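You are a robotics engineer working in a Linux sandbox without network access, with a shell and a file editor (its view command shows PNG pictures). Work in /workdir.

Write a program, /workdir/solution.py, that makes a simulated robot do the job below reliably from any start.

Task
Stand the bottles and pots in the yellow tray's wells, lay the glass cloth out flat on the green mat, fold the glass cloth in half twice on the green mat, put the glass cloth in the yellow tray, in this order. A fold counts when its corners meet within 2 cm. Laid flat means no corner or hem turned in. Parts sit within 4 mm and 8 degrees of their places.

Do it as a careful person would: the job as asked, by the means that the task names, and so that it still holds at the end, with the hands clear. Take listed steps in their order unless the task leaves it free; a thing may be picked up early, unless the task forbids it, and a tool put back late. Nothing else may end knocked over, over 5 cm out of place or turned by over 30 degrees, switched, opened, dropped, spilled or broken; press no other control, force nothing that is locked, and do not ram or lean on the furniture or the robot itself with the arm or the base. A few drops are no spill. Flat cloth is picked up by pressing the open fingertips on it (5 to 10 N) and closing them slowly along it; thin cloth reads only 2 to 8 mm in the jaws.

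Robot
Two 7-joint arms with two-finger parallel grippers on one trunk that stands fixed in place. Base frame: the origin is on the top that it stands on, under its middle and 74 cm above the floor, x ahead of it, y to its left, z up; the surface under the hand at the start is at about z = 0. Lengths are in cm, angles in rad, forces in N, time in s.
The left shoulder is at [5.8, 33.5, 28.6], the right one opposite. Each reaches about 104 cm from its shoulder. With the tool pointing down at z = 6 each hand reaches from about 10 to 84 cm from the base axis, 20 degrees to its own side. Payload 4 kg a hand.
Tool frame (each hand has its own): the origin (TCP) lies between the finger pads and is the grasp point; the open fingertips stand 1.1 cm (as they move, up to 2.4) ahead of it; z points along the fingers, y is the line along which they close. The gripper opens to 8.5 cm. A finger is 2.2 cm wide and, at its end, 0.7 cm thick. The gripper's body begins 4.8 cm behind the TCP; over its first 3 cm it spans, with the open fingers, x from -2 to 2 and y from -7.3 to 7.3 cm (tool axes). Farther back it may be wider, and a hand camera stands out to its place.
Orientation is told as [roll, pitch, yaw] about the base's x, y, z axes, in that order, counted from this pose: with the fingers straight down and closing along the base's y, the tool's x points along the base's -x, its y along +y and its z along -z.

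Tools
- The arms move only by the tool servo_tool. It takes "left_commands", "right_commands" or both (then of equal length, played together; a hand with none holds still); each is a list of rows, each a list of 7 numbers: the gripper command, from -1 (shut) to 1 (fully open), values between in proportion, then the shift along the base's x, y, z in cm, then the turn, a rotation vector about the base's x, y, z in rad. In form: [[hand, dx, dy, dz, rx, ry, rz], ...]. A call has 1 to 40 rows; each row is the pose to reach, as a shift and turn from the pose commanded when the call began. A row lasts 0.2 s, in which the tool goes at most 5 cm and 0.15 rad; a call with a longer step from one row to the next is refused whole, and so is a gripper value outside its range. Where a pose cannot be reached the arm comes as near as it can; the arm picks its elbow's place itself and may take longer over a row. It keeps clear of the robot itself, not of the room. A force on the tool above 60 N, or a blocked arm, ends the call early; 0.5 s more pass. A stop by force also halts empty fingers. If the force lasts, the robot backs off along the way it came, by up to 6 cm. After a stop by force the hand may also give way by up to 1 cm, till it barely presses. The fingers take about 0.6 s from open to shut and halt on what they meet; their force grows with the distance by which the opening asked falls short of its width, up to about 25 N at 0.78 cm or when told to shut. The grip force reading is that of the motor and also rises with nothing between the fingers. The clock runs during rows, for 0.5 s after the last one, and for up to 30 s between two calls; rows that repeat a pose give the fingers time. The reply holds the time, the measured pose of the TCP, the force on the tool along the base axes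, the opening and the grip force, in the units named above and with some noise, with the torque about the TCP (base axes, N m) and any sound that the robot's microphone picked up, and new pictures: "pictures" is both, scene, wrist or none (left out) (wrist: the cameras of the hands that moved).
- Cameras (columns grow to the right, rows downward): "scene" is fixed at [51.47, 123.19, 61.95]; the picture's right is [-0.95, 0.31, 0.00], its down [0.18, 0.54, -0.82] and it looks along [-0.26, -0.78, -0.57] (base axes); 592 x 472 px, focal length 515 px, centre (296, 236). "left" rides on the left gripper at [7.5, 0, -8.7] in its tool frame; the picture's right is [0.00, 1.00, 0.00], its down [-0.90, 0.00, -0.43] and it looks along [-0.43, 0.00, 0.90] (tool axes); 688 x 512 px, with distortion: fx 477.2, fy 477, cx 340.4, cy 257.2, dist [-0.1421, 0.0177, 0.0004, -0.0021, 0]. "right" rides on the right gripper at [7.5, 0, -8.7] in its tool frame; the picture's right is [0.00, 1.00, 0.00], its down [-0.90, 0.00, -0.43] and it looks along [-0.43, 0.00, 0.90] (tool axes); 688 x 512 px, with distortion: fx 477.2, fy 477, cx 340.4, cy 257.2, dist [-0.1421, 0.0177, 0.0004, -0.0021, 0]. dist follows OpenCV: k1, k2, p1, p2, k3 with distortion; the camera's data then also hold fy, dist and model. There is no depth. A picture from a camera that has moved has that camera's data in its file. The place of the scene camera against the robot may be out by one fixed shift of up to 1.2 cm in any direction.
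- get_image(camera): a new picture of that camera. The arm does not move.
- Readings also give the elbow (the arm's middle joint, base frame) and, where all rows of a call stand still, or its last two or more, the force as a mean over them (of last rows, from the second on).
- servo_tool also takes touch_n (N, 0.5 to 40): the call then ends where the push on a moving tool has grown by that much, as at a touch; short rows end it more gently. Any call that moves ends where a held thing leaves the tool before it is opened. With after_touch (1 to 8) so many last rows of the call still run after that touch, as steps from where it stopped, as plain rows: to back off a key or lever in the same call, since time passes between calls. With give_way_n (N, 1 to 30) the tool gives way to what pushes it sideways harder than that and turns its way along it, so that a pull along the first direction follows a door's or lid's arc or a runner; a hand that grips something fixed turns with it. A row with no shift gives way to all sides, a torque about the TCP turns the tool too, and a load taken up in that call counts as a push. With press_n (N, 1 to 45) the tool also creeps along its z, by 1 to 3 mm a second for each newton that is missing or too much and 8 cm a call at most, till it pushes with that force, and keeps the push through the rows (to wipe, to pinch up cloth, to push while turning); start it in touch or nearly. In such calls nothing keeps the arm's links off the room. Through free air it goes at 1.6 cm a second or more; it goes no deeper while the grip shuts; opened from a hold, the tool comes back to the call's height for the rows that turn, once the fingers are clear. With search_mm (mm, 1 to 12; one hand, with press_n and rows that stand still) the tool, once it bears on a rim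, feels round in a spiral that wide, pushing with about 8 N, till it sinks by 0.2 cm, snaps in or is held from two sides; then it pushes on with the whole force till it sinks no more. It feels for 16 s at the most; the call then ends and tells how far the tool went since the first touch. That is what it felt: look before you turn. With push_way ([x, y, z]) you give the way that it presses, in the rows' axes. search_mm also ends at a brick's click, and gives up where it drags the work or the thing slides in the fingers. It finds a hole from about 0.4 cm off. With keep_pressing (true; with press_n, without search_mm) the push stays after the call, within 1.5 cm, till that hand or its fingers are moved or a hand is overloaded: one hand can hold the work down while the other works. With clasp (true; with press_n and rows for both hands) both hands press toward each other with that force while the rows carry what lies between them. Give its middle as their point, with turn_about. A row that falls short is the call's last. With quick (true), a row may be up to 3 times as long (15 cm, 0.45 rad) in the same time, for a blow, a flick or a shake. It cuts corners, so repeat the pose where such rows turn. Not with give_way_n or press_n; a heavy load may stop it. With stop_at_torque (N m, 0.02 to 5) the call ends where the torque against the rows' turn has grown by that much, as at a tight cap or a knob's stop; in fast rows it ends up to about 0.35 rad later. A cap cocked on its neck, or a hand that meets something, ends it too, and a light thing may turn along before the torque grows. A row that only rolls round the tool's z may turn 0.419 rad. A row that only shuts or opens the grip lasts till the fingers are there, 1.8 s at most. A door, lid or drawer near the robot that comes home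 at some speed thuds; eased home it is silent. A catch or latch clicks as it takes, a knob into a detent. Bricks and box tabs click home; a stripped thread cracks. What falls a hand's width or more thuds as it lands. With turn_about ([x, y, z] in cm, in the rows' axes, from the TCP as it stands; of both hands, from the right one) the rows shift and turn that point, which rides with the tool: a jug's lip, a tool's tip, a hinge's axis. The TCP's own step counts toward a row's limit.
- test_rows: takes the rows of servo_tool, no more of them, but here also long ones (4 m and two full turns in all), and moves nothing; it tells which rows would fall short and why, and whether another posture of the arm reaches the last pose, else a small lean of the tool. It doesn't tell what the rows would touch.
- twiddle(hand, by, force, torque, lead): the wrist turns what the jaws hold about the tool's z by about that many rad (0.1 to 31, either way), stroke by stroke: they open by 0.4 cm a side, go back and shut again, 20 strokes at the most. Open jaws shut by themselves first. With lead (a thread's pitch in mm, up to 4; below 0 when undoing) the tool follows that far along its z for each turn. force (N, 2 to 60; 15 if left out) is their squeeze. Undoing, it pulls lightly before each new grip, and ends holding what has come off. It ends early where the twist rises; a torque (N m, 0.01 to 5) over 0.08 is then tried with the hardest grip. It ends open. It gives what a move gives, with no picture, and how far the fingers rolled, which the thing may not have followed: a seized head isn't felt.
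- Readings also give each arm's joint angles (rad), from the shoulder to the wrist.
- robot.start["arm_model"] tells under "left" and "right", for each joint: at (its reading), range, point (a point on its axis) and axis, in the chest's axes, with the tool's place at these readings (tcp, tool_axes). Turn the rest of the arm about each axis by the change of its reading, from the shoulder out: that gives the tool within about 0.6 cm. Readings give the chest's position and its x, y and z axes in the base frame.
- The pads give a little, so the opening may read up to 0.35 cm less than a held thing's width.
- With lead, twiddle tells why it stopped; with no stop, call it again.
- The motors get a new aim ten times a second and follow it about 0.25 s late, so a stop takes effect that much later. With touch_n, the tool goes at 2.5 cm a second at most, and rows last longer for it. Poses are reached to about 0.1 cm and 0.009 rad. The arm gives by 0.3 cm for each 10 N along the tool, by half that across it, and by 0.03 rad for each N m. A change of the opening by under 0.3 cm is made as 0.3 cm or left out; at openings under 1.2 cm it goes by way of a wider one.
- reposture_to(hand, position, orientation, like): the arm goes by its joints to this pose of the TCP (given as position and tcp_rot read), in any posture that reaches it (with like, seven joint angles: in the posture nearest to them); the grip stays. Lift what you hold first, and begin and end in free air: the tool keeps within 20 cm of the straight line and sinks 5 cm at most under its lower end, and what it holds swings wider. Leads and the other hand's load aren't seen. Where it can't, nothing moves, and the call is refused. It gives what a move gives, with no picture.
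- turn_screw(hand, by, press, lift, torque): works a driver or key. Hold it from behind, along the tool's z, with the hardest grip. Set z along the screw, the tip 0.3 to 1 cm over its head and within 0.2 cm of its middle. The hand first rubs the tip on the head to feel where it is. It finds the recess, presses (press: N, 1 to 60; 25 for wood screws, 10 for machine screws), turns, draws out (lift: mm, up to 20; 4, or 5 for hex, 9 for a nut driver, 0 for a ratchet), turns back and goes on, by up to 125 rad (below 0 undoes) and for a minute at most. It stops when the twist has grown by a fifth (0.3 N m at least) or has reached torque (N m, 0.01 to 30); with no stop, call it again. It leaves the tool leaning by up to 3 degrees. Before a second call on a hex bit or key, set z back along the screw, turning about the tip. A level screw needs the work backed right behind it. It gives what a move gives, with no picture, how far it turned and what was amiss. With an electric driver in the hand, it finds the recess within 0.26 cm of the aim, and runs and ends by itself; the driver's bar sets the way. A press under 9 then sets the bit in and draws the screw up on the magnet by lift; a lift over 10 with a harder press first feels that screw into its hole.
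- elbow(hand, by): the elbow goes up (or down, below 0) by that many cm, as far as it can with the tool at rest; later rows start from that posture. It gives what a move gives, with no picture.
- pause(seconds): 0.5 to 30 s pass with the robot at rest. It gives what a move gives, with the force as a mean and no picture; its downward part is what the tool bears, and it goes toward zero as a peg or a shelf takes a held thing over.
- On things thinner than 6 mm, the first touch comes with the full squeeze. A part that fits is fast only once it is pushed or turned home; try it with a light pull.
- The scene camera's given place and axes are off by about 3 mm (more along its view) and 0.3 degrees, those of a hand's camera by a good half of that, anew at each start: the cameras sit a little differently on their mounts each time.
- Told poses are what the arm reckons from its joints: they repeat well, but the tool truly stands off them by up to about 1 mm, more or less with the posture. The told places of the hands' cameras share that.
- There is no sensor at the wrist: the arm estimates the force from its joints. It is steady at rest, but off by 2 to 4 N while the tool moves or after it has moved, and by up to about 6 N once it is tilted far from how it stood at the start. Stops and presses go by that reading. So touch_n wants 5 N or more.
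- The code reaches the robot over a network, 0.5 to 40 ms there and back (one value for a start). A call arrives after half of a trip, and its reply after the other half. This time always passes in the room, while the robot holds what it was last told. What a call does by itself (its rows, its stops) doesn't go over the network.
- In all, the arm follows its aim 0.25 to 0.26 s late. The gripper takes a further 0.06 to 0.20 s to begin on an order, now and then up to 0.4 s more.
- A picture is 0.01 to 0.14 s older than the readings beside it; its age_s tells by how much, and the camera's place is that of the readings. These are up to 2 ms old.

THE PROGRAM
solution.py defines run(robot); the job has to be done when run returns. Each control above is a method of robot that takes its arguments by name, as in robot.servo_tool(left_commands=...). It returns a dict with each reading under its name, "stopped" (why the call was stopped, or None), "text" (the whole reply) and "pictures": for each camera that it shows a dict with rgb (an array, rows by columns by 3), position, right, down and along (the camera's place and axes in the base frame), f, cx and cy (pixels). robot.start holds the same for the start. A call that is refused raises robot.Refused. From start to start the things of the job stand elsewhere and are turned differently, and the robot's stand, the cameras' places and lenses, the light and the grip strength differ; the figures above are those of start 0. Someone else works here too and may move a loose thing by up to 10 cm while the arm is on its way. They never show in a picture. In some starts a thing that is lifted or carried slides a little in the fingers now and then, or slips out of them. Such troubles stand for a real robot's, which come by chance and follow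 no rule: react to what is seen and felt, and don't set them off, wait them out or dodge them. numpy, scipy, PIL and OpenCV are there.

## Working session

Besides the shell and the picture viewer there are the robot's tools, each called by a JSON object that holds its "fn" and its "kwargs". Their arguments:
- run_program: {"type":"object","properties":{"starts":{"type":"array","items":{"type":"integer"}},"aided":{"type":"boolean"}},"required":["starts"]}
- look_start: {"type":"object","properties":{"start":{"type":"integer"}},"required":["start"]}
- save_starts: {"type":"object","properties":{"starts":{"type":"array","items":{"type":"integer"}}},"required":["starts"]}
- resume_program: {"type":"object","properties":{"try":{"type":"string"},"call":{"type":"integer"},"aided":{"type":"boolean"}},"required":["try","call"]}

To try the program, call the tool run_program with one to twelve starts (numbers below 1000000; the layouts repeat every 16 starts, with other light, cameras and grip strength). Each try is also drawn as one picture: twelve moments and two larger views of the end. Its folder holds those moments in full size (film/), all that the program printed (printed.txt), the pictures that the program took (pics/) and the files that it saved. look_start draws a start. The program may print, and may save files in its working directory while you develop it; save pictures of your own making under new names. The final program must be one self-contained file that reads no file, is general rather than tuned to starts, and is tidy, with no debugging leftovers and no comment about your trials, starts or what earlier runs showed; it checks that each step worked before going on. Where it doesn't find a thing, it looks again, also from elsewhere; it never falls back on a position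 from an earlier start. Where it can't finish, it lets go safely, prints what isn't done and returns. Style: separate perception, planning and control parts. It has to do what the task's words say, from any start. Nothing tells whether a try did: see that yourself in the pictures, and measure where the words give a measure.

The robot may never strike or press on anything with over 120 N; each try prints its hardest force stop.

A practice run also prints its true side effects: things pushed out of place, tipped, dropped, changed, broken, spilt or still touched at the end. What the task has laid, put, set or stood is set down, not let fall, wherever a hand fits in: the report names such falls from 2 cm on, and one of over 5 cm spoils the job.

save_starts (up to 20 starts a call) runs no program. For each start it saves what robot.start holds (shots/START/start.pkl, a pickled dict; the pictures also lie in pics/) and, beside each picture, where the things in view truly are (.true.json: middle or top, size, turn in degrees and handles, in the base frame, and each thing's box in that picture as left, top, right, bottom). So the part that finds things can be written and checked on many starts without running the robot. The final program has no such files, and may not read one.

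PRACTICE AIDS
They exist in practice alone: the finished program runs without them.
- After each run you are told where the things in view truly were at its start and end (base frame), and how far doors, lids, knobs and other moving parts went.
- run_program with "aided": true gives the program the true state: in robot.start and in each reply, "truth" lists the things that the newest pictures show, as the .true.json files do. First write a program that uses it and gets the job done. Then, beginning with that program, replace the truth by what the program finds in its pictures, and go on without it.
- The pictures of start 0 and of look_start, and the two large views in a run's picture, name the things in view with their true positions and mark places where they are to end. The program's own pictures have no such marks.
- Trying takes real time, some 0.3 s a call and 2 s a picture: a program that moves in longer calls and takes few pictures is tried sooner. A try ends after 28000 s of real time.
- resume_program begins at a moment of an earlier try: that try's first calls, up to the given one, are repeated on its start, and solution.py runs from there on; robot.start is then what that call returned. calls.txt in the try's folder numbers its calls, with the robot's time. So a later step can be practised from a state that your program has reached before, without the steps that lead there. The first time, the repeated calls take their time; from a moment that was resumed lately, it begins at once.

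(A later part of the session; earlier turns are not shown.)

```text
truly, at the end (base frame, cm): resin bottle middle [13.2, 64.8, 4.5], turned -94.0 degrees; hardener bottle middle [13.3, 69.7, 3.7], turned -106.0 degrees; pigment pot middle [13.3, 74.2, 2.5], turned -26.0 degrees; gel coat pot middle [13.4, 80.0, 2.8], turned 27.0 degrees; glass cloth middle [27.6, 72.5, 0.8], its own corners [[20.0, 65.0, 1.5], [20.4, 64.8, 0.5], [20.4, 64.7, 0.6], [20.1, 65.0, 0.6]], 27% lying open; green mat top [18.5, 38.0, 0.3], turned -90.0 degrees; yellow tray top [27.6, 72.5, 0.4], turned -90.0 degrees; yellow tray middle [24.0, 72.5, 1.2], turned 90.0 degrees; brown mailer right front ear middle [35.4, -39.6, 0.2], turned to -0.0 degrees (shut 90.0, open 0.0); brown mailer front wall middle [35.5, -51.0, 0.2], turned to 0.0 degrees (shut 90.0, open 0.0); brown mailer middle [27.0, -51.0, 0.2], turned 90.0 degrees; brown mailer right outer wall middle [27.0, -38.5, 0.2], turned to -0.0 degrees (shut 90.0, open 0.0); brown mailer right wall top middle [27.0, -35.0, 0.2], turned to 0.0 degrees (shut 90.0, open 0.0); brown mailer right inner wall middle [27.0, -31.6, 0.2], turned to 0.0 degrees (shut 90.0, open 0.0); brown mailer left front ear middle [35.4, -62.4, 0.2], turned to -0.0 degrees (shut 90.0, open 0.0); brown mailer right back ear middle [18.6, -39.6, 0.2], turned to 0.0 degrees (shut 90.0, open 0.0)
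truly, parts that move: brown mailer right inner wall turns from 90 (shut) to 0 (open) degrees: 0 at the start, 0 to 0 on the way, 0 at the end; brown mailer right wall top turns from 90 (shut) to 0 (open) degrees: 0 at the start, 0 to 0 on the way, 0 at the end; brown mailer right outer wall turns from 90 (shut) to 0 (open) degrees: -0 at the start, -0 to -0 on the way, -0 at the end; brown mailer front wall turns from 90 (shut) to 0 (open) degrees: 0 at the start, 0 to 0 on the way, 0 at the end; brown mailer left front ear turns from 90 (shut) to 0 (open) degrees: -0 at the start, -0 to -0 on the way, -0 at the end; brown mailer right back ear turns from 90 (shut) to 0 (open) degrees: 0 at the start, 0 to 0 on the way, 0 at the end; brown mailer back wall turns from 90 (shut) to 0 (open) degrees: -0 at the start, -0 to -0 on the way, -0 at the end; brown mailer left outer wall turns from 90 (shut) to 0 (open) degrees: -0 at the start, -0 to -0 on the way, -0 at the end
a hand did not get there (stopped in row 3 (left hand): the held thing left the tool; the commanded pose is now the measured one); looking again
the resin bottle is no longer where it stood; looking again
the cloth is no longer where it lay; looking again
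done

start 75: the program ran to its end; ended at 975 s after 435 calls; force stops 0; side effects: none; picture: runs/075_start75/film.png
truly, at the start (base frame, cm): resin bottle middle [2.2, 13.0, 4.1], turned 144.0 degrees; hardener bottle middle [2.0, 65.3, 3.3], turned 77.0 degrees; pigment pot middle [17.8, -5.2, 2.1], turned -151.0 degrees; gel coat pot middle [8.0, 75.4, 2.4], turned 80.0 degrees; glass cloth middle [29.2, 3.0, 1.8], its own corners [[29.3, -3.6, 0.1], [24.1, 11.2, 0.1], [23.5, 7.6, 1.8], [38.2, -7.5, 0.1]], 25% lying open; green mat top [23.5, 43.0, 0.3], turned -90.0 degrees; yellow tray top [32.1, 77.5, 0.4], turned -90.0 degrees; shackle pack middle [28.5, -15.0, 0.8], turned 5.0 degrees; yellow tray middle [28.5, 77.5, 1.2], turned 90.0 degrees
truly, at the end (base frame, cm): resin bottle middle [17.6, 67.0, 4.5], turned 174.0 degrees; hardener bottle middle [17.7, 71.9, 3.7], turned 16.0 degrees; pigment pot middle [33.7, 62.3, 1.9], turned -88.0 degrees; gel coat pot middle [17.7, 82.2, 2.8], turned 63.0 degrees; glass cloth middle [29.2, 3.0, 1.8], its own corners [[29.3, -3.6, 0.1], [24.1, 11.2, 0.1], [23.5, 7.6, 1.8], [38.2, -7.5, 0.1]], 25% lying open; green mat top [23.5, 43.0, 0.3], turned -90.0 degrees; yellow tray top [32.1, 74.8, 0.4], turned -90.0 degrees; yellow tray middle [28.5, 74.8, 1.2], turned 90.0 degrees; brown mailer front wall middle [40.5, -46.0, 0.2], turned to 0.0 degrees (shut 90.0, open 0.0); brown mailer middle [32.0, -46.0, 0.2], turned 90.0 degrees; brown mailer right front ear middle [40.4, -34.6, 0.2], turned to -0.0 degrees (shut 90.0, open 0.0); brown mailer left front ear middle [40.4, -57.4, 0.2], turned to -0.0 degrees (shut 90.0, open 0.0); brown mailer right outer wall middle [32.0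, -33.5, 0.2], turned to -0.0 degrees (shut 90.0, open 0.0); brown mailer back wall middle [23.4, -46.0, 0.2], turned to -0.0 degrees (shut 90.0, open 0.0); brown mailer left outer wall middle [32.0, -58.5, 0.2], turned to -0.0 degrees (shut 90.0, open 0.0); brown mailer right wall top middle [32.0, -30.0, 0.2], turned to 0.0 degrees (shut 90.0, open 0.0)
truly, parts that move: brown mailer right inner wall turns from 90 (shut) to 0 (open) degrees: 0 at the start, 0 to 0 on the way, 0 at the end; brown mailer right outer wall turns from 90 (shut) to 0 (open) degrees: -0 at the start, -0 to -0 on the way, -0 at the end; brown mailer right wall top turns from 90 (shut) to 0 (open) degrees: 0 at the start, 0 to 0 on the way, 0 at the end; brown mailer right back ear turns from 90 (shut) to 0 (open) degrees: 0 at the start, 0 to 0 on the way, 0 at the end; brown mailer lid turns from 90 (shut) to 0 (open) degrees: -0 at the start, -0 to -0 on the way, -0 at the end; brown mailer right lid wing turns from 90 (shut) to 0 (open) degrees: 0 at the start, 0 to 0 on the way, 0 at the end; brown mailer tuck flap turns from 90 (shut) to 0 (open) degrees: -0 at the start, -0 to -0 on the way, -0 at the end; brown mailer front wall turns from 90 (shut) to 0 (open) degrees: 0 at the start, 0 to 0 on the way, 0 at the end
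a hand did not get there (stopped in row 40 (left hand): the held thing left the tool; the commanded pose is now the measured one); looking again
the pigment pot is not in the hand; looking again
the pigment pot is not in the hand; looking again
the pigment pot is not in the hand; looking again
the pigment pot is not in the hand; looking again
the pigment pot is not in the hand; looking again
the pigment pot is not in the hand; looking again
the pigment pot is not in the hand; looking again
the pigment pot is not in the hand; looking again
not done: standing the bottles and pots in their wells; spreading, folding and stowing the cloth; checking the wells once more

start 76: the program ran to its end; ended at 2116 s after 967 calls; force stops 0; side effects: none; picture: runs/075_start76/film.png
truly, at the start (base frame, cm): resin bottle middle [16.7, 8.4, 4.1], turned 112.0 degrees; hardener bottle middle [10.3, 73.5, 3.3], turned -110.0 degrees; pigment pot middle [9.0, 11.5, 2.1], turned 106.0 degrees; gel coat pot middle [2.8, 74.5, 2.4], turned -83.0 degrees; glass cloth middle [31.7, 8.0, 1.9], its own corners [[23.5, 3.8, 0.2], [27.6, 13.9, 2.0], [26.4, 14.2, 1.0], [42.6, -0.2, 0.1]], 29% lying open; green mat top [23.5, 43.0, 0.3], turned -90.0 degrees; yellow tray top [32.1, 77.5, 0.4], turned -90.0 degrees; shackle pack middle [28.5, -15.0, 0.8], turned 5.0 degrees; yellow tray middle [28.5, 77.5, 1.2], turned 90.0 degrees; brown mailer right inner wall middle [32.0, -26.6, 0.2], turned to 0.0 degrees (shut 90.0, open 0.0); brown mailer right wall top middle [32.0, -30.0, 0.2], turned to 0.0 degrees (shut 90.0, open 0.0); brown mailer right outer wall middle [32.0, -33.5, 0.2], turned to -0.0 degrees (shut 90.0, open 0.0)
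truly, at the end (base frame, cm): resin bottle middle [18.0, 69.9, 4.5], turned -114.0 degrees; hardener bottle middle [18.0, 74.8, 3.7], turned -50.0 degrees; pigment pot middle [18.0, 79.4, 2.5], turned -150.0 degrees; gel coat pot middle [18.0, 85.2, 2.8], turned -95.0 degrees; glass cloth middle [32.1, 78.1, 0.8], its own corners [[23.9, 71.0, 1.2], [33.2, 80.1, 0.9], [24.5, 70.8, 0.5], [24.7, 70.7, 0.5]], 26% lying open; green mat top [23.5, 43.0, 0.3], turned -90.0 degrees; yellow tray top [32.3, 77.7, 0.4], turned -90.0 degrees; yellow tray middle [28.7, 77.7, 1.2], turned 90.0 degrees; brown mailer front wall middle [40.5, -46.0, 0.2], turned to 0.0 degrees (shut 90.0, open 0.0); brown mailer middle [32.0, -46.0, 0.2], turned 90.0 degrees; brown mailer right front ear middle [40.4, -34.6, 0.2], turned to -0.0 degrees (shut 90.0, open 0.0); brown mailer left front ear middle [40.4, -57.4, 0.2], turned to -0.0 degrees (shut 90.0, open 0.0); brown mailer right outer wall middle [32.0, -33.5, 0.2], turned to -0.0 degrees (shut 90.0, open 0.0); brown mailer back wall middle [23.4, -46.0, 0.2], turned to -0.0 degrees (shut 90.0, open 0.0); brown mailer left outer wall middle [32.0, -58.5, 0.2], turned to -0.0 degrees (shut 90.0, open 0.0); brown mailer right wall top middle [32.0, -30.0, 0.2], turned to 0.0 degrees (shut 90.0, open 0.0)
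truly, parts that move: brown mailer right inner wall turns from 90 (shut) to 0 (open) degrees: 0 at the start, 0 to 0 on the way, 0 at the end; brown mailer right wall top turns from 90 (shut) to 0 (open) degrees: 0 at the start, 0 to 0 on the way, 0 at the end; brown mailer right outer wall turns from 90 (shut) to 0 (open) degrees: -0 at the start, -0 to -0 on the way, -0 at the end; brown mailer right back ear turns from 90 (shut) to 0 (open) degrees: 0 at the start, 0 to 0 on the way, 0 at the end; brown mailer lid turns from 90 (shut) to 0 (open) degrees: -0 at the start, -0 to -0 on the way, -0 at the end; brown mailer right lid wing turns from 90 (shut) to 0 (open) degrees: 0 at the start, 0 to 0 on the way, 0 at the end; brown mailer tuck flap turns from 90 (shut) to 0 (open) degrees: -0 at the start, -0 to -0 on the way, -0 at the end; brown mailer front wall turns from 90 (shut) to 0 (open) degrees: 0 at the start, 0 to 0 on the way, 0 at the end
done

start 77: the program ran to its end; ended at 732 s after 339 calls; force stops 0; side effects: none; picture: runs/075_start77/film.png
truly, at the start (base frame, cm): resin bottle middle [13.1, 1.8, 4.1], turned 10.0 degrees; hardener bottle middle [-1.5, 76.4, 3.3], turned 62.0 degrees; pigment pot middle [5.7, 10.4, 2.1], turned -71.0 degrees; gel coat pot middle [6.6, 83.9, 2.4], turned -43.0 degrees; glass cloth middle [33.6, 8.7, 2.0], its own corners [[31.4, 5.5, 1.4], [30.2, 15.8, 0.1], [27.4, 11.5, 3.3], [43.5, -0.2, 0.2]], 23% lying open; green mat top [23.5, 43.0, 0.3], turned -90.0 degrees; yellow tray top [32.1, 77.5, 0.4], turned -90.0 degrees; shackle pack middle [28.5, -15.0, 0.8], turned 5.0 degrees; yellow tray middle [28.5, 77.5, 1.2], turned 90.0 degrees; brown mailer right inner wall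 middle [32.0, -26.6, 0.2], turned to 0.0 degrees (shut 90.0, open 0.0)
truly, at the end (base frame, cm): resin bottle middle [18.3, 69.6, 4.5], turned 129.0 degrees; hardener bottle middle [18.2, 74.5, 3.7], turned 32.0 degrees; pigment pot middle [18.4, 78.9, 2.5], turned 3.0 degrees; gel coat pot middle [18.4, 84.7, 2.8], turned -58.0 degrees; glass cloth middle [32.6, 76.9, 0.7], its own corners [[24.8, 70.1, 1.0], [25.3, 69.3, 0.5], [25.2, 69.6, 0.5], [25.0, 69.3, 0.6]], 26% lying open; green mat top [23.5, 43.0, 0.3], turned -90.0 degrees; yellow tray top [32.7, 77.3, 0.4], turned -90.0 degrees; yellow tray middle [29.1, 77.3, 1.2], turned 90.0 degrees; brown mailer front wall middle [40.5, -46.0, 0.2], turned to 0.0 degrees (shut 90.0, open 0.0); brown mailer middle [32.0, -46.0, 0.2], turned 90.0 degrees; brown mailer right front ear middle [40.4, -34.6, 0.2], turned to -0.0 degrees (shut 90.0, open 0.0); brown mailer left front ear middle [40.4, -57.4, 0.2], turned to -0.0 degrees (shut 90.0, open 0.0); brown mailer right outer wall middle [32.0, -33.5, 0.2], turned to -0.0 degrees (shut 90.0, open 0.0); brown mailer back wall middle [23.4, -46.0, 0.2], turned to -0.0 degrees (shut 90.0, open 0.0); brown mailer left outer wall middle [32.0, -58.5, 0.2], turned to -0.0 degrees (shut 90.0, open 0.0); brown mailer right wall top middle [32.0, -30.0, 0.2], turned to 0.0 degrees (shut 90.0, open 0.0)
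truly, parts that move: brown mailer right inner wall turns from 90 (shut) to 0 (open) degrees: 0 at the start, 0 to 0 on the way, 0 at the end; brown mailer right front ear turns from 90 (shut) to 0 (open) degrees: -0 at the start, -0 to -0 on the way, -0 at the end; brown mailer right outer wall turns from 90 (shut) to 0 (open) degrees: -0 at the start, -0 to -0 on the way, -0 at the end; brown mailer right wall top turns from 90 (shut) to 0 (open) degrees: 0 at the start, 0 to 0 on the way, 0 at the end; brown mailer back wall turns from 90 (shut) to 0 (open) degrees: -0 at the start, -0 to -0 on the way, -0 at the end; brown mailer right back ear turns from 90 (shut) to 0 (open) degrees: 0 at the start, 0 to 0 on the way, 0 at the end; brown mailer lid turns from 90 (shut) to 0 (open) degrees: -0 at the start, -0 to -0 on the way, -0 at the end; brown mailer right lid wing turns from 90 (shut) to 0 (open) degrees: 0 at the start, 0 to 0 on the way, 0 at the end
done

start 78: the program ran to its end; ended at 1139 s after 516 calls; force stops 0; side effects: none; picture: runs/075_start78/film.png
truly, at the start (base frame, cm): resin bottle middle [13.0, 12.8, 4.1], turned 62.0 degrees; hardener bottle middle [0.9, 73.7, 3.3], turned -7.0 degrees; pigment pot middle [20.1, 7.9, 2.1], turned 178.0 degrees; gel coat pot middle [8.0, 71.8, 2.4], turned 155.0 degrees; glass cloth middle [32.5, 8.6, 1.7], its own corners [[25.0, 3.6, 0.3], [28.4, 15.6, 0.1], [25.8, 19.6, 1.8], [45.9, 2.6, 0.2]], 33% lying open; green mat top [23.5, 43.0, 0.3], turned -90.0 degrees; yellow tray top [32.1, 77.5, 0.4], turned -90.0 degrees; shackle pack middle [28.5, -15.0, 0.8], turned 5.0 degrees; brown mailer right inner wall middle [32.0, -26.6, 0.2], turned to 0.0 degrees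 (shut 90.0, open 0.0)
truly, at the end (base frame, cm): resin bottle middle [17.9, 70.0, 4.5], turned -149.0 degrees; hardener bottle middle [18.0, 74.8, 3.7], turned 51.0 degrees; pigment pot middle [18.1, 79.3, 2.5], turned -49.0 degrees; gel coat pot middle [18.1, 85.1, 2.8], turned 109.0 degrees; glass cloth middle [32.1, 77.5, 0.8], its own corners [[24.4, 70.6, 0.5], [24.4, 70.4, 0.7], [24.5, 70.1, 0.8], [24.7, 70.5, 1.6]], 26% lying open; green mat top [23.5, 43.0, 0.3], turned -90.0 degrees; yellow tray top [32.4, 77.4, 0.4], turned -91.0 degrees; yellow tray middle [28.8, 77.5, 1.2], turned 89.0 degrees; brown mailer front wall middle [40.5, -46.0, 0.2], turned to 0.0 degrees (shut 90.0, open 0.0); brown mailer middle [32.0, -46.0, 0.2], turned 90.0 degrees; brown mailer right front ear middle [40.4, -34.6, 0.2], turned to -0.0 degrees (shut 90.0, open 0.0); brown mailer left front ear middle [40.4, -57.4, 0.2], turned to -0.0 degrees (shut 90.0, open 0.0); brown mailer right outer wall middle [32.0, -33.5, 0.2], turned to -0.0 degrees (shut 90.0, open 0.0); brown mailer back wall middle [23.4, -46.0, 0.2], turned to -0.0 degrees (shut 90.0, open 0.0); brown mailer left outer wall middle [32.0, -58.5, 0.2], turned to -0.0 degrees (shut 90.0, open 0.0); brown mailer right wall top middle [32.0, -30.0, 0.2], turned to 0.0 degrees (shut 90.0, open 0.0)
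truly, parts that move: brown mailer right inner wall turns from 90 (shut) to 0 (open) degrees: 0 at the start, 0 to 0 on the way, 0 at the end; brown mailer right front ear turns from 90 (shut) to 0 (open) degrees: -0 at the start, -0 to -0 on the way, -0 at the end; brown mailer right wall top turns from 90 (shut) to 0 (open) degrees: 0 at the start, 0 to 0 on the way, 0 at the end; brown mailer right outer wall turns from 90 (shut) to 0 (open) degrees: -0 at the start, -0 to -0 on the way, -0 at the end; brown mailer front wall turns from 90 (shut) to 0 (open) degrees: 0 at the start, 0 to 0 on the way, 0 at the end; brown mailer right back ear turns from 90 (shut) to 0 (open) degrees: 0 at the start, 0 to 0 on the way, 0 at the end; brown mailer back wall turns from 90 (shut) to 0 (open) degrees: -0 at the start, -0 to -0 on the way, -0 at the end; brown mailer left front ear turns from 90 (shut) to 0 (open) degrees: -0 at the start, -0 to -0 on the way, -0 at the end
the cloth is not in the fingers; looking again
done

start 79: the program ran to its end; ended at 624 s after 298 calls; force stops 0; side effects: none; picture: runs/075_start79/film.png
truly, at the start (base frame, cm): resin bottle middle [18.2, 7.1, 4.1], turned 148.0 degrees; hardener bottle middle [9.0, 68.1, 3.3], turned -128.0 degrees; pigment pot middle [1.6, 20.5, 2.1], turned -29.0 degrees; gel coat pot middle [0.6, 81.5, 2.4], turned -64.0 degrees; glass cloth middle [32.5, 8.6, 1.7], its own corners [[25.0, 3.6, 0.3], [28.4, 15.6, 0.1], [25.8, 19.6, 1.8], [45.9, 2.6, 0.2]], 33% lying open; yellow tray top [32.1, 77.5, 0.4], turned -90.0 degrees; shackle pack middle [28.5, -15.0, 0.8], turned 5.0 degrees; brown mailer right inner wall middle [32.0, -26.6, 0.2], turned to 0.0 degrees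 (shut 90.0, open 0.0); brown mailer right wall top middle [32.0, -30.0, 0.2], turned to 0.0 degrees (shut 90.0, open 0.0)
truly, at the end (base frame, cm): resin bottle middle [17.8, 69.9, 4.5], turned -77.0 degrees; hardener bottle middle [17.8, 74.8, 3.7], turned -114.0 degrees; pigment pot middle [17.8, 79.3, 2.5], turned 136.0 degrees; gel coat pot middle [17.8, 85.1, 2.8], turned -79.0 degrees; glass cloth middle [32.0, 77.9, 0.7], its own corners [[24.5, 70.2, 0.8], [24.9, 70.3, 0.5], [25.2, 70.4, 0.6], [24.6, 70.2, 0.6]], 26% lying open; green mat top [23.5, 43.0, 0.3], turned -90.0 degrees; yellow tray top [32.2, 77.6, 0.4], turned -90.0 degrees; yellow tray middle [28.6, 77.6, 1.2], turned 90.0 degrees; brown mailer front wall middle [40.5, -46.0, 0.2], turned to 0.0 degrees (shut 90.0, open 0.0); brown mailer middle [32.0, -46.0, 0.2], turned 90.0 degrees; brown mailer right front ear middle [40.4, -34.6, 0.2], turned to -0.0 degrees (shut 90.0, open 0.0); brown mailer left front ear middle [40.4, -57.4, 0.2], turned to -0.0 degrees (shut 90.0, open 0.0); brown mailer right outer wall middle [32.0, -33.5, 0.2], turned to -0.0 degrees (shut 90.0, open 0.0); brown mailer back wall middle [23.4, -46.0, 0.2], turned to -0.0 degrees (shut 90.0, open 0.0); brown mailer left outer wall middle [32.0, -58.5, 0.2], turned to -0.0 degrees (shut 90.0, open 0.0); brown mailer right wall top middle [32.0, -30.0, 0.2], turned to 0.0 degrees (shut 90.0, open 0.0)
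truly, parts that move: brown mailer right inner wall turns from 90 (shut) to 0 (open) degrees: 0 at the start, 0 to 0 on the way, 0 at the end; brown mailer right wall top turns from 90 (shut) to 0 (open) degrees: 0 at the start, 0 to 0 on the way, 0 at the end; brown mailer right front ear turns from 90 (shut) to 0 (open) degrees: -0 at the start, -0 to -0 on the way, -0 at the end; brown mailer right outer wall turns from 90 (shut) to 0 (open) degrees: -0 at the start, -0 to -0 on the way, -0 at the end; brown mailer front wall turns from 90 (shut) to 0 (open) degrees: 0 at the start, 0 to 0 on the way, 0 at the end; brown mailer right back ear turns from 90 (shut) to 0 (open) degrees: 0 at the start, 0 to 0 on the way, 0 at the end; brown mailer back wall turns from 90 (shut) to 0 (open) degrees: -0 at the start, -0 to -0 on the way, -0 at the end; brown mailer right lid wing turns from 90 (shut) to 0 (open) degrees: 0 at the start, 0 to 0 on the way, 0 at the end
done

start 80: the program ran to its end; ended at 1342 s after 598 calls; force stops 0; side effects: none; picture: runs/075_start80/film.png
truly, at the start (base frame, cm): resin bottle middle [4.3, 13.6, 4.1], turned 131.0 degrees; hardener bottle middle [0.7, 56.9, 3.3], turned 13.0 degrees; pigment pot middle [11.6, 15.8, 2.1], turned -127.0 degrees; gel coat pot middle [5.5, 73.2, 2.4], turned -13.0 degrees; glass cloth middle [31.0, 5.8, 2.0], its own corners [[25.6, 0.7, 0.9], [28.2, 13.8, 0.1], [24.0, 10.5, 3.4], [41.3, -0.9, 0.1]], 27% lying open; green mat top [23.5, 43.0, 0.3], turned -90.0 degrees; yellow tray top [32.1, 77.5, 0.4], turned -90.0 degrees; shackle pack middle [28.5, -15.0, 0.8], turned 5.0 degrees; yellow tray middle [28.5, 77.5, 1.2], turned 90.0 degrees; brown mailer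 right inner wall middle [32.0, -26.6, 0.2], turned to 0.0 degrees (shut 90.0, open 0.0)
truly, at the end (base frame, cm): resin bottle middle [17.8, 69.8, 4.5], turned -139.0 degrees; hardener bottle middle [17.8, 74.8, 3.7], turned 86.0 degrees; pigment pot middle [17.8, 79.3, 2.5], turned 22.0 degrees; gel coat pot middle [17.8, 85.1, 2.8], turned -28.0 degrees; glass cloth middle [31.3, 78.0, 0.8], its own corners [[23.6, 70.9, 0.5], [23.7, 71.1, 0.7], [23.5, 70.7, 0.8], [23.6, 71.7, 1.6]], 27% lying open; green mat top [23.5, 43.0, 0.3], turned -90.0 degrees; yellow tray top [32.2, 77.6, 0.4], turned -90.0 degrees; yellow tray middle [28.6, 77.6, 1.2], turned 90.0 degrees; brown mailer front wall middle [40.5, -46.0, 0.2], turned to 0.0 degrees (shut 90.0, open 0.0); brown mailer middle [32.0, -46.0, 0.2], turned 90.0 degrees; brown mailer right front ear middle [40.4, -34.6, 0.2], turned to -0.0 degrees (shut 90.0, open 0.0); brown mailer left front ear middle [40.4, -57.4, 0.2], turned to -0.0 degrees (shut 90.0, open 0.0); brown mailer right outer wall middle [32.0, -33.5, 0.2], turned to -0.0 degrees (shut 90.0, open 0.0); brown mailer back wall middle [23.4, -46.0, 0.2], turned to -0.0 degrees (shut 90.0, open 0.0); brown mailer left outer wall middle [32.0, -58.5, 0.2], turned to -0.0 degrees (shut 90.0, open 0.0); brown mailer right wall top middle [32.0, -30.0, 0.2], turned to 0.0 degrees (shut 90.0, open 0.0)
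truly, parts that move: brown mailer right inner wall turns from 90 (shut) to 0 (open) degrees: 0 at the start, 0 to 0 on the way, 0 at the end; brown mailer front wall turns from 90 (shut) to 0 (open) degrees: 0 at the start, 0 to 0 on the way, 0 at the end; brown mailer right front ear turns from 90 (shut) to 0 (open) degrees: -0 at the start, -0 to -0 on the way, -0 at the end; brown mailer left front ear turns from 90 (shut) to 0 (open) degrees: -0 at the start, -0 to -0 on the way, -0 at the end; brown mailer right outer wall turns from 90 (shut) to 0 (open) degrees: -0 at the start, -0 to -0 on the way, -0 at the end; brown mailer back wall turns from 90 (shut) to 0 (open) degrees: -0 at the start, -0 to -0 on the way, -0 at the end; brown mailer left outer wall turns from 90 (shut) to 0 (open) degrees: -0 at the start, -0 to -0 on the way, -0 at the end; brown mailer right wall top turns from 90 (shut) to 0 (open) degrees: 0 at the start, 0 to 0 on the way, 0 at the end
done

start 81: the program ran to its end; ended at 787 s after 356 calls; force stops 0; side effects: none; picture: runs/075_start81/film.png
truly, at the start (base frame, cm): resin bottle middle [14.8, 6.8, 4.1], turned -178.0 degrees; hardener bottle middle [5.7, 73.2, 3.3], turned -74.0 degrees; pigment pot middle [15.4, 0.3, 2.1], turned -79.0 degrees; gel coat pot middle [3.6, 65.6, 2.4], turned -173.0 degrees; glass cloth middle [33.6, 1.9, 2.0], its own corners [[30.5, -3.0, 1.8], [30.4, 8.2, 1.0], [27.1, 5.4, 2.8], [44.3, -7.6, 0.2]], 25% lying open; green mat top [23.5, 38.0, 0.3], turned -90.0 degrees; yellow tray top [32.1, 72.5, 0.4], turned -90.0 degrees; yellow tray middle [28.5, 72.5, 1.2], turned 90.0 degrees; shackle pack middle [28.5, -20.0, 0.8], turned 5.0 degrees
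truly, at the end (base frame, cm): resin bottle middle [18.1, 64.5, 4.5], turned -49.0 degrees; hardener bottle middle [18.3, 69.3, 3.7], turned -91.0 degrees; pigment pot middle [18.5, 73.8, 2.5], turned 69.0 degrees; gel coat pot middle [18.8, 79.6, 2.8], turned 170.0 degrees; glass cloth middle [32.4, 71.3, 0.8], its own corners [[24.9, 63.9, 0.5], [24.9, 64.3, 0.7], [24.5, 64.3, 0.5], [24.5, 64.3, 0.6]], 26% lying open; green mat top [23.5, 38.0, 0.3], turned -90.0 degrees; yellow tray top [32.8, 71.6, 0.4], turned -92.0 degrees; yellow tray middle [29.2, 71.8, 1.2], turned 88.0 degrees; brown mailer right front ear middle [40.4, -39.6, 0.2], turned to -0.0 degrees (shut 90.0, open 0.0); brown mailer front wall middle [40.5, -51.0, 0.2], turned to 0.0 degrees (shut 90.0, open 0.0); brown mailer middle [32.0, -51.0, 0.2], turned 90.0 degrees; brown mailer right outer wall middle [32.0, -38.5, 0.2], turned to -0.0 degrees (shut 90.0, open 0.0); brown mailer right wall top middle [32.0, -35.0, 0.2], turned to 0.0 degrees (shut 90.0, open 0.0); brown mailer right inner wall middle [32.0, -31.6, 0.2], turned to 0.0 degrees (shut 90.0, open 0.0); brown mailer right back ear middle [23.6, -39.6, 0.2], turned to 0.0 degrees (shut 90.0, open 0.0); brown mailer back wall middle [23.4, -51.0, 0.2], turned to -0.0 degrees (shut 90.0, open 0.0)
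truly, parts that move: brown mailer right inner wall turns from 90 (shut) to 0 (open) degrees: 0 at the start, 0 to 0 on the way, 0 at the end; brown mailer right front ear turns from 90 (shut) to 0 (open) degrees: -0 at the start, -0 to -0 on the way, -0 at the end; brown mailer right outer wall turns from 90 (shut) to 0 (open) degrees: -0 at the start, -0 to -0 on the way, -0 at the end; brown mailer front wall turns from 90 (shut) to 0 (open) degrees: 0 at the start, 0 to 0 on the way, 0 at the end; brown mailer left front ear turns from 90 (shut) to 0 (open) degrees: -0 at the start, -0 to -0 on the way, -0 at the end; brown mailer left outer wall turns from 90 (shut) to 0 (open) degrees: -0 at the start, -0 to -0 on the way, -0 at the end; brown mailer lid turns from 90 (shut) to 0 (open) degrees: -0 at the start, -0 to -0 on the way, -0 at the end; brown mailer right wall top turns from 90 (shut) to 0 (open) degrees: 0 at the start, 0 to 0 on the way, 0 at the end
the resin bottle is no longer where it stood; looking again
done

start 82: the program ran to its end; ended at 898 s after 425 calls; force stops 0; side effects: none; picture: runs/075_start82/film.png
truly, at the start (base frame, cm): resin bottle middle [13.8, 9.3, 4.1], turned -88.0 degrees; hardener bottle middle [3.1, 69.5, 3.3], turned -111.0 degrees; pigment pot middle [7.8, 8.1, 2.1], turned -157.0 degrees; gel coat pot middle [1.6, 77.3, 2.4], turned -120.0 degrees; glass cloth middle [27.0, 3.9, 1.7], its own corners [[19.3, 1.9, 2.7], [23.3, 13.7, 0.3], [24.7, 9.7, 1.8], [35.5, -8.6, 0.1]], 29% lying open; yellow tray top [32.1, 77.5, 0.4], turned -90.0 degrees; shackle pack middle [28.5, -15.0, 0.8], turned 5.0 degrees; yellow tray middle [28.5, 77.5, 1.2], turned 90.0 degrees; brown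 mailer right inner wall middle [32.0, -26.6, 0.2], turned to 0.0 degrees (shut 90.0, open 0.0)
truly, at the end (base frame, cm): resin bottle middle [17.8, 69.6, 4.5], turned 2.0 degrees; hardener bottle middle [17.8, 74.6, 3.7], turned -126.0 degrees; pigment pot middle [17.8, 79.1, 2.5], turned -82.0 degrees; gel coat pot middle [17.9, 84.9, 2.8], turned -136.0 degrees; glass cloth middle [32.1, 77.4, 0.8], its own corners [[25.2, 69.7, 1.6], [24.9, 69.7, 0.5], [24.8, 69.6, 0.6], [25.2, 69.2, 0.7]], 26% lying open; green mat top [23.5, 43.0, 0.3], turned -90.0 degrees; yellow tray top [32.2, 77.5, 0.4], turned -90.0 degrees; yellow tray middle [28.6, 77.5, 1.2], turned 90.0 degrees; brown mailer front wall middle [40.5, -46.0, 0.2], turned to 0.0 degrees (shut 90.0, open 0.0); brown mailer middle [32.0, -46.0, 0.2], turned 90.0 degrees; brown mailer right front ear middle [40.4, -34.6, 0.2], turned to -0.0 degrees (shut 90.0, open 0.0); brown mailer left front ear middle [40.4, -57.4, 0.2], turned to -0.0 degrees (shut 90.0, open 0.0); brown mailer right outer wall middle [32.0, -33.5, 0.2], turned to -0.0 degrees (shut 90.0, open 0.0); brown mailer back wall middle [23.4, -46.0, 0.2], turned to -0.0 degrees (shut 90.0, open 0.0); brown mailer left outer wall middle [32.0, -58.5, 0.2], turned to -0.0 degrees (shut 90.0, open 0.0); brown mailer right wall top middle [32.0, -30.0, 0.2], turned to 0.0 degrees (shut 90.0, open 0.0)
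truly, parts that move: brown mailer right inner wall turns from 90 (shut) to 0 (open) degrees: 0 at the start, 0 to 0 on the way, 0 at the end; brown mailer right front ear turns from 90 (shut) to 0 (open) degrees: -0 at the start, -0 to -0 on the way, -0 at the end; brown mailer right outer wall turns from 90 (shut) to 0 (open) degrees: -0 at the start, -0 to -0 on the way, -0 at the end; brown mailer front wall turns from 90 (shut) to 0 (open) degrees: 0 at the start, 0 to 0 on the way, 0 at the end; brown mailer back wall turns from 90 (shut) to 0 (open) degrees: -0 at the start, -0 to -0 on the way, -0 at the end; brown mailer right lid wing turns from 90 (shut) to 0 (open) degrees: 0 at the start, 0 to 0 on the way, 0 at the end; brown mailer left front ear turns from 90 (shut) to 0 (open) degrees: -0 at the start, -0 to -0 on the way, -0 at the end; brown mailer left outer wall turns from 90 (shut) to 0 (open) degrees: -0 at the start, -0 to -0 on the way, -0 at the end
done
```

```bash
cd /workdir; ls runs/075_start76/pics | grep png | tail -32 | tr '\n' ' '; python3 - <<'E'
import cv2,glob,numpy as np
fs=sorted(glob.glob('runs/075_start76/pics/*.png'),key=lambda f:int(f.split('/')[-1].split('_')[0]))[-24:]
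ims=[]
for f in fs:
    im=cv2.resize(cv2.imread(f),None,fx=0.55,fy=0.55,interpolation=cv2.INTER_AREA); cv2.putText(im,f.split('/')[-1][:-4],(5,20),0,0.7,(0,0,255),2); ims.append(im)
cv2.imwrite('/tmp/m.png',np.vstack([np.hstack(ims[i:i+6]) for i in range(0,24,6)]))
E
```

```text
789_left.png 796_left.png 797_right.png 812_left.png 814_left.png 819_right.png 820_left.png 836_left.png 842_left.png 843_right.png 858_left.png 864_right.png 876_left.png 880_left.png 889_left.png 892_left.png 901_left.png 904_left.png 906_left.png 909_left.png 911_left.png 918_right.png 929_left.png 932_left.png 934_left.png 937_left.png 939_left.png 946_right.png 947_left.png 967_left.png 970_left.png 979_left.png 
```

View /tmp/m.png

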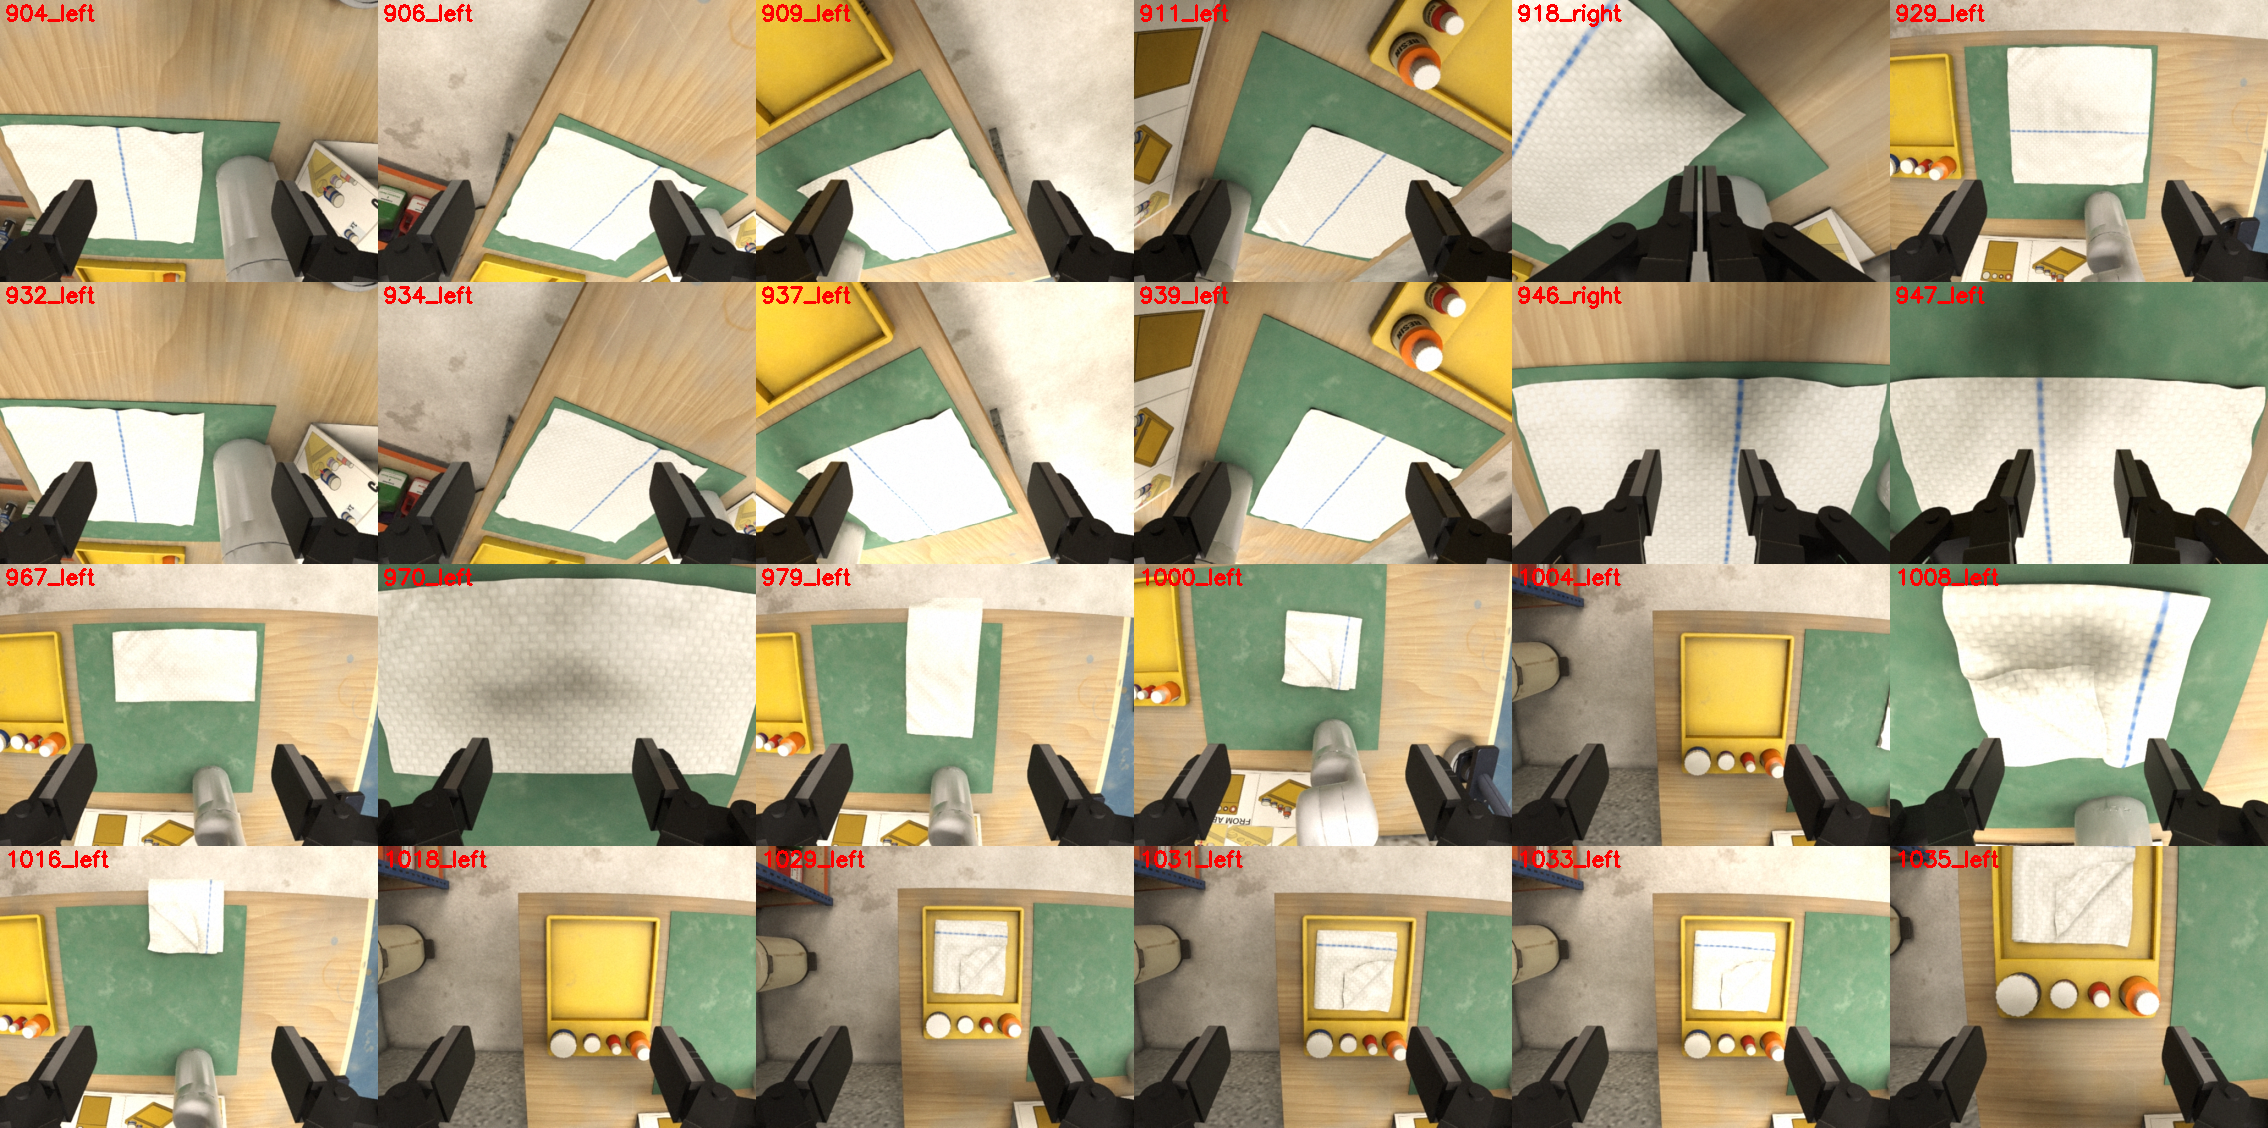

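```bash
cd /workdir; wc -l src/*.py solution.py; ls runs | tail -20; cat src/90_run.py
```

```text
    74 src/10_head.py
   127 src/20_geometry.py
   414 src/30_perception.py
   108 src/35_cloth_perception.py
   379 src/40_planning.py
   508 src/50_cloth_planning.py
   161 src/60_control.py
   320 src/70_job_containers.py
   278 src/80_job_cloth.py
    38 src/90_run.py
  2407 solution.py
  4814 total
071_start66
071_start67
071_start68
071_start69
071_start70
072_start64
073_start64
074_start56
075_start71
075_start72
075_start73
075_start74
075_start75
075_start76
075_start77
075_start78
075_start79
075_start80
075_start81
075_start82


# ======================================================================================
# The job as a whole
# ======================================================================================

def persist(step, recover, tries):
    """Repeats a step till it tells that it is done. It gives up early where the same trouble keeps coming."""
    troubles = []
    for _ in range(tries):
        try:
            if step():
                return True
            troubles = []
        except Trouble as trouble:
            print(f'{trouble}; looking again')
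            troubles.append(str(trouble))
            try:
                recover()
            except Trouble as another:
                print(another)
        if troubles and troubles.count(troubles[-1]) == 8:
            break
    return False


def run(robot):
    scout = Scout(Rig(robot))
    packer, folder = Packer(scout), Folder(scout)
    stages = [('finding the mat and the tray', scout.look_round, 4),
              ('standing the bottles and pots in their wells', packer.advance, 36),
              ('spreading, folding and stowing the cloth', folder.advance, 90),
              ('checking the wells once more', packer.advance, 8)]
    for done, (_, step, tries) in enumerate(stages):
        if not persist(step, packer.recover, tries):
            print('not done:', '; '.join(stage[0] for stage in stages[done:]))
            return
    print('done')
```

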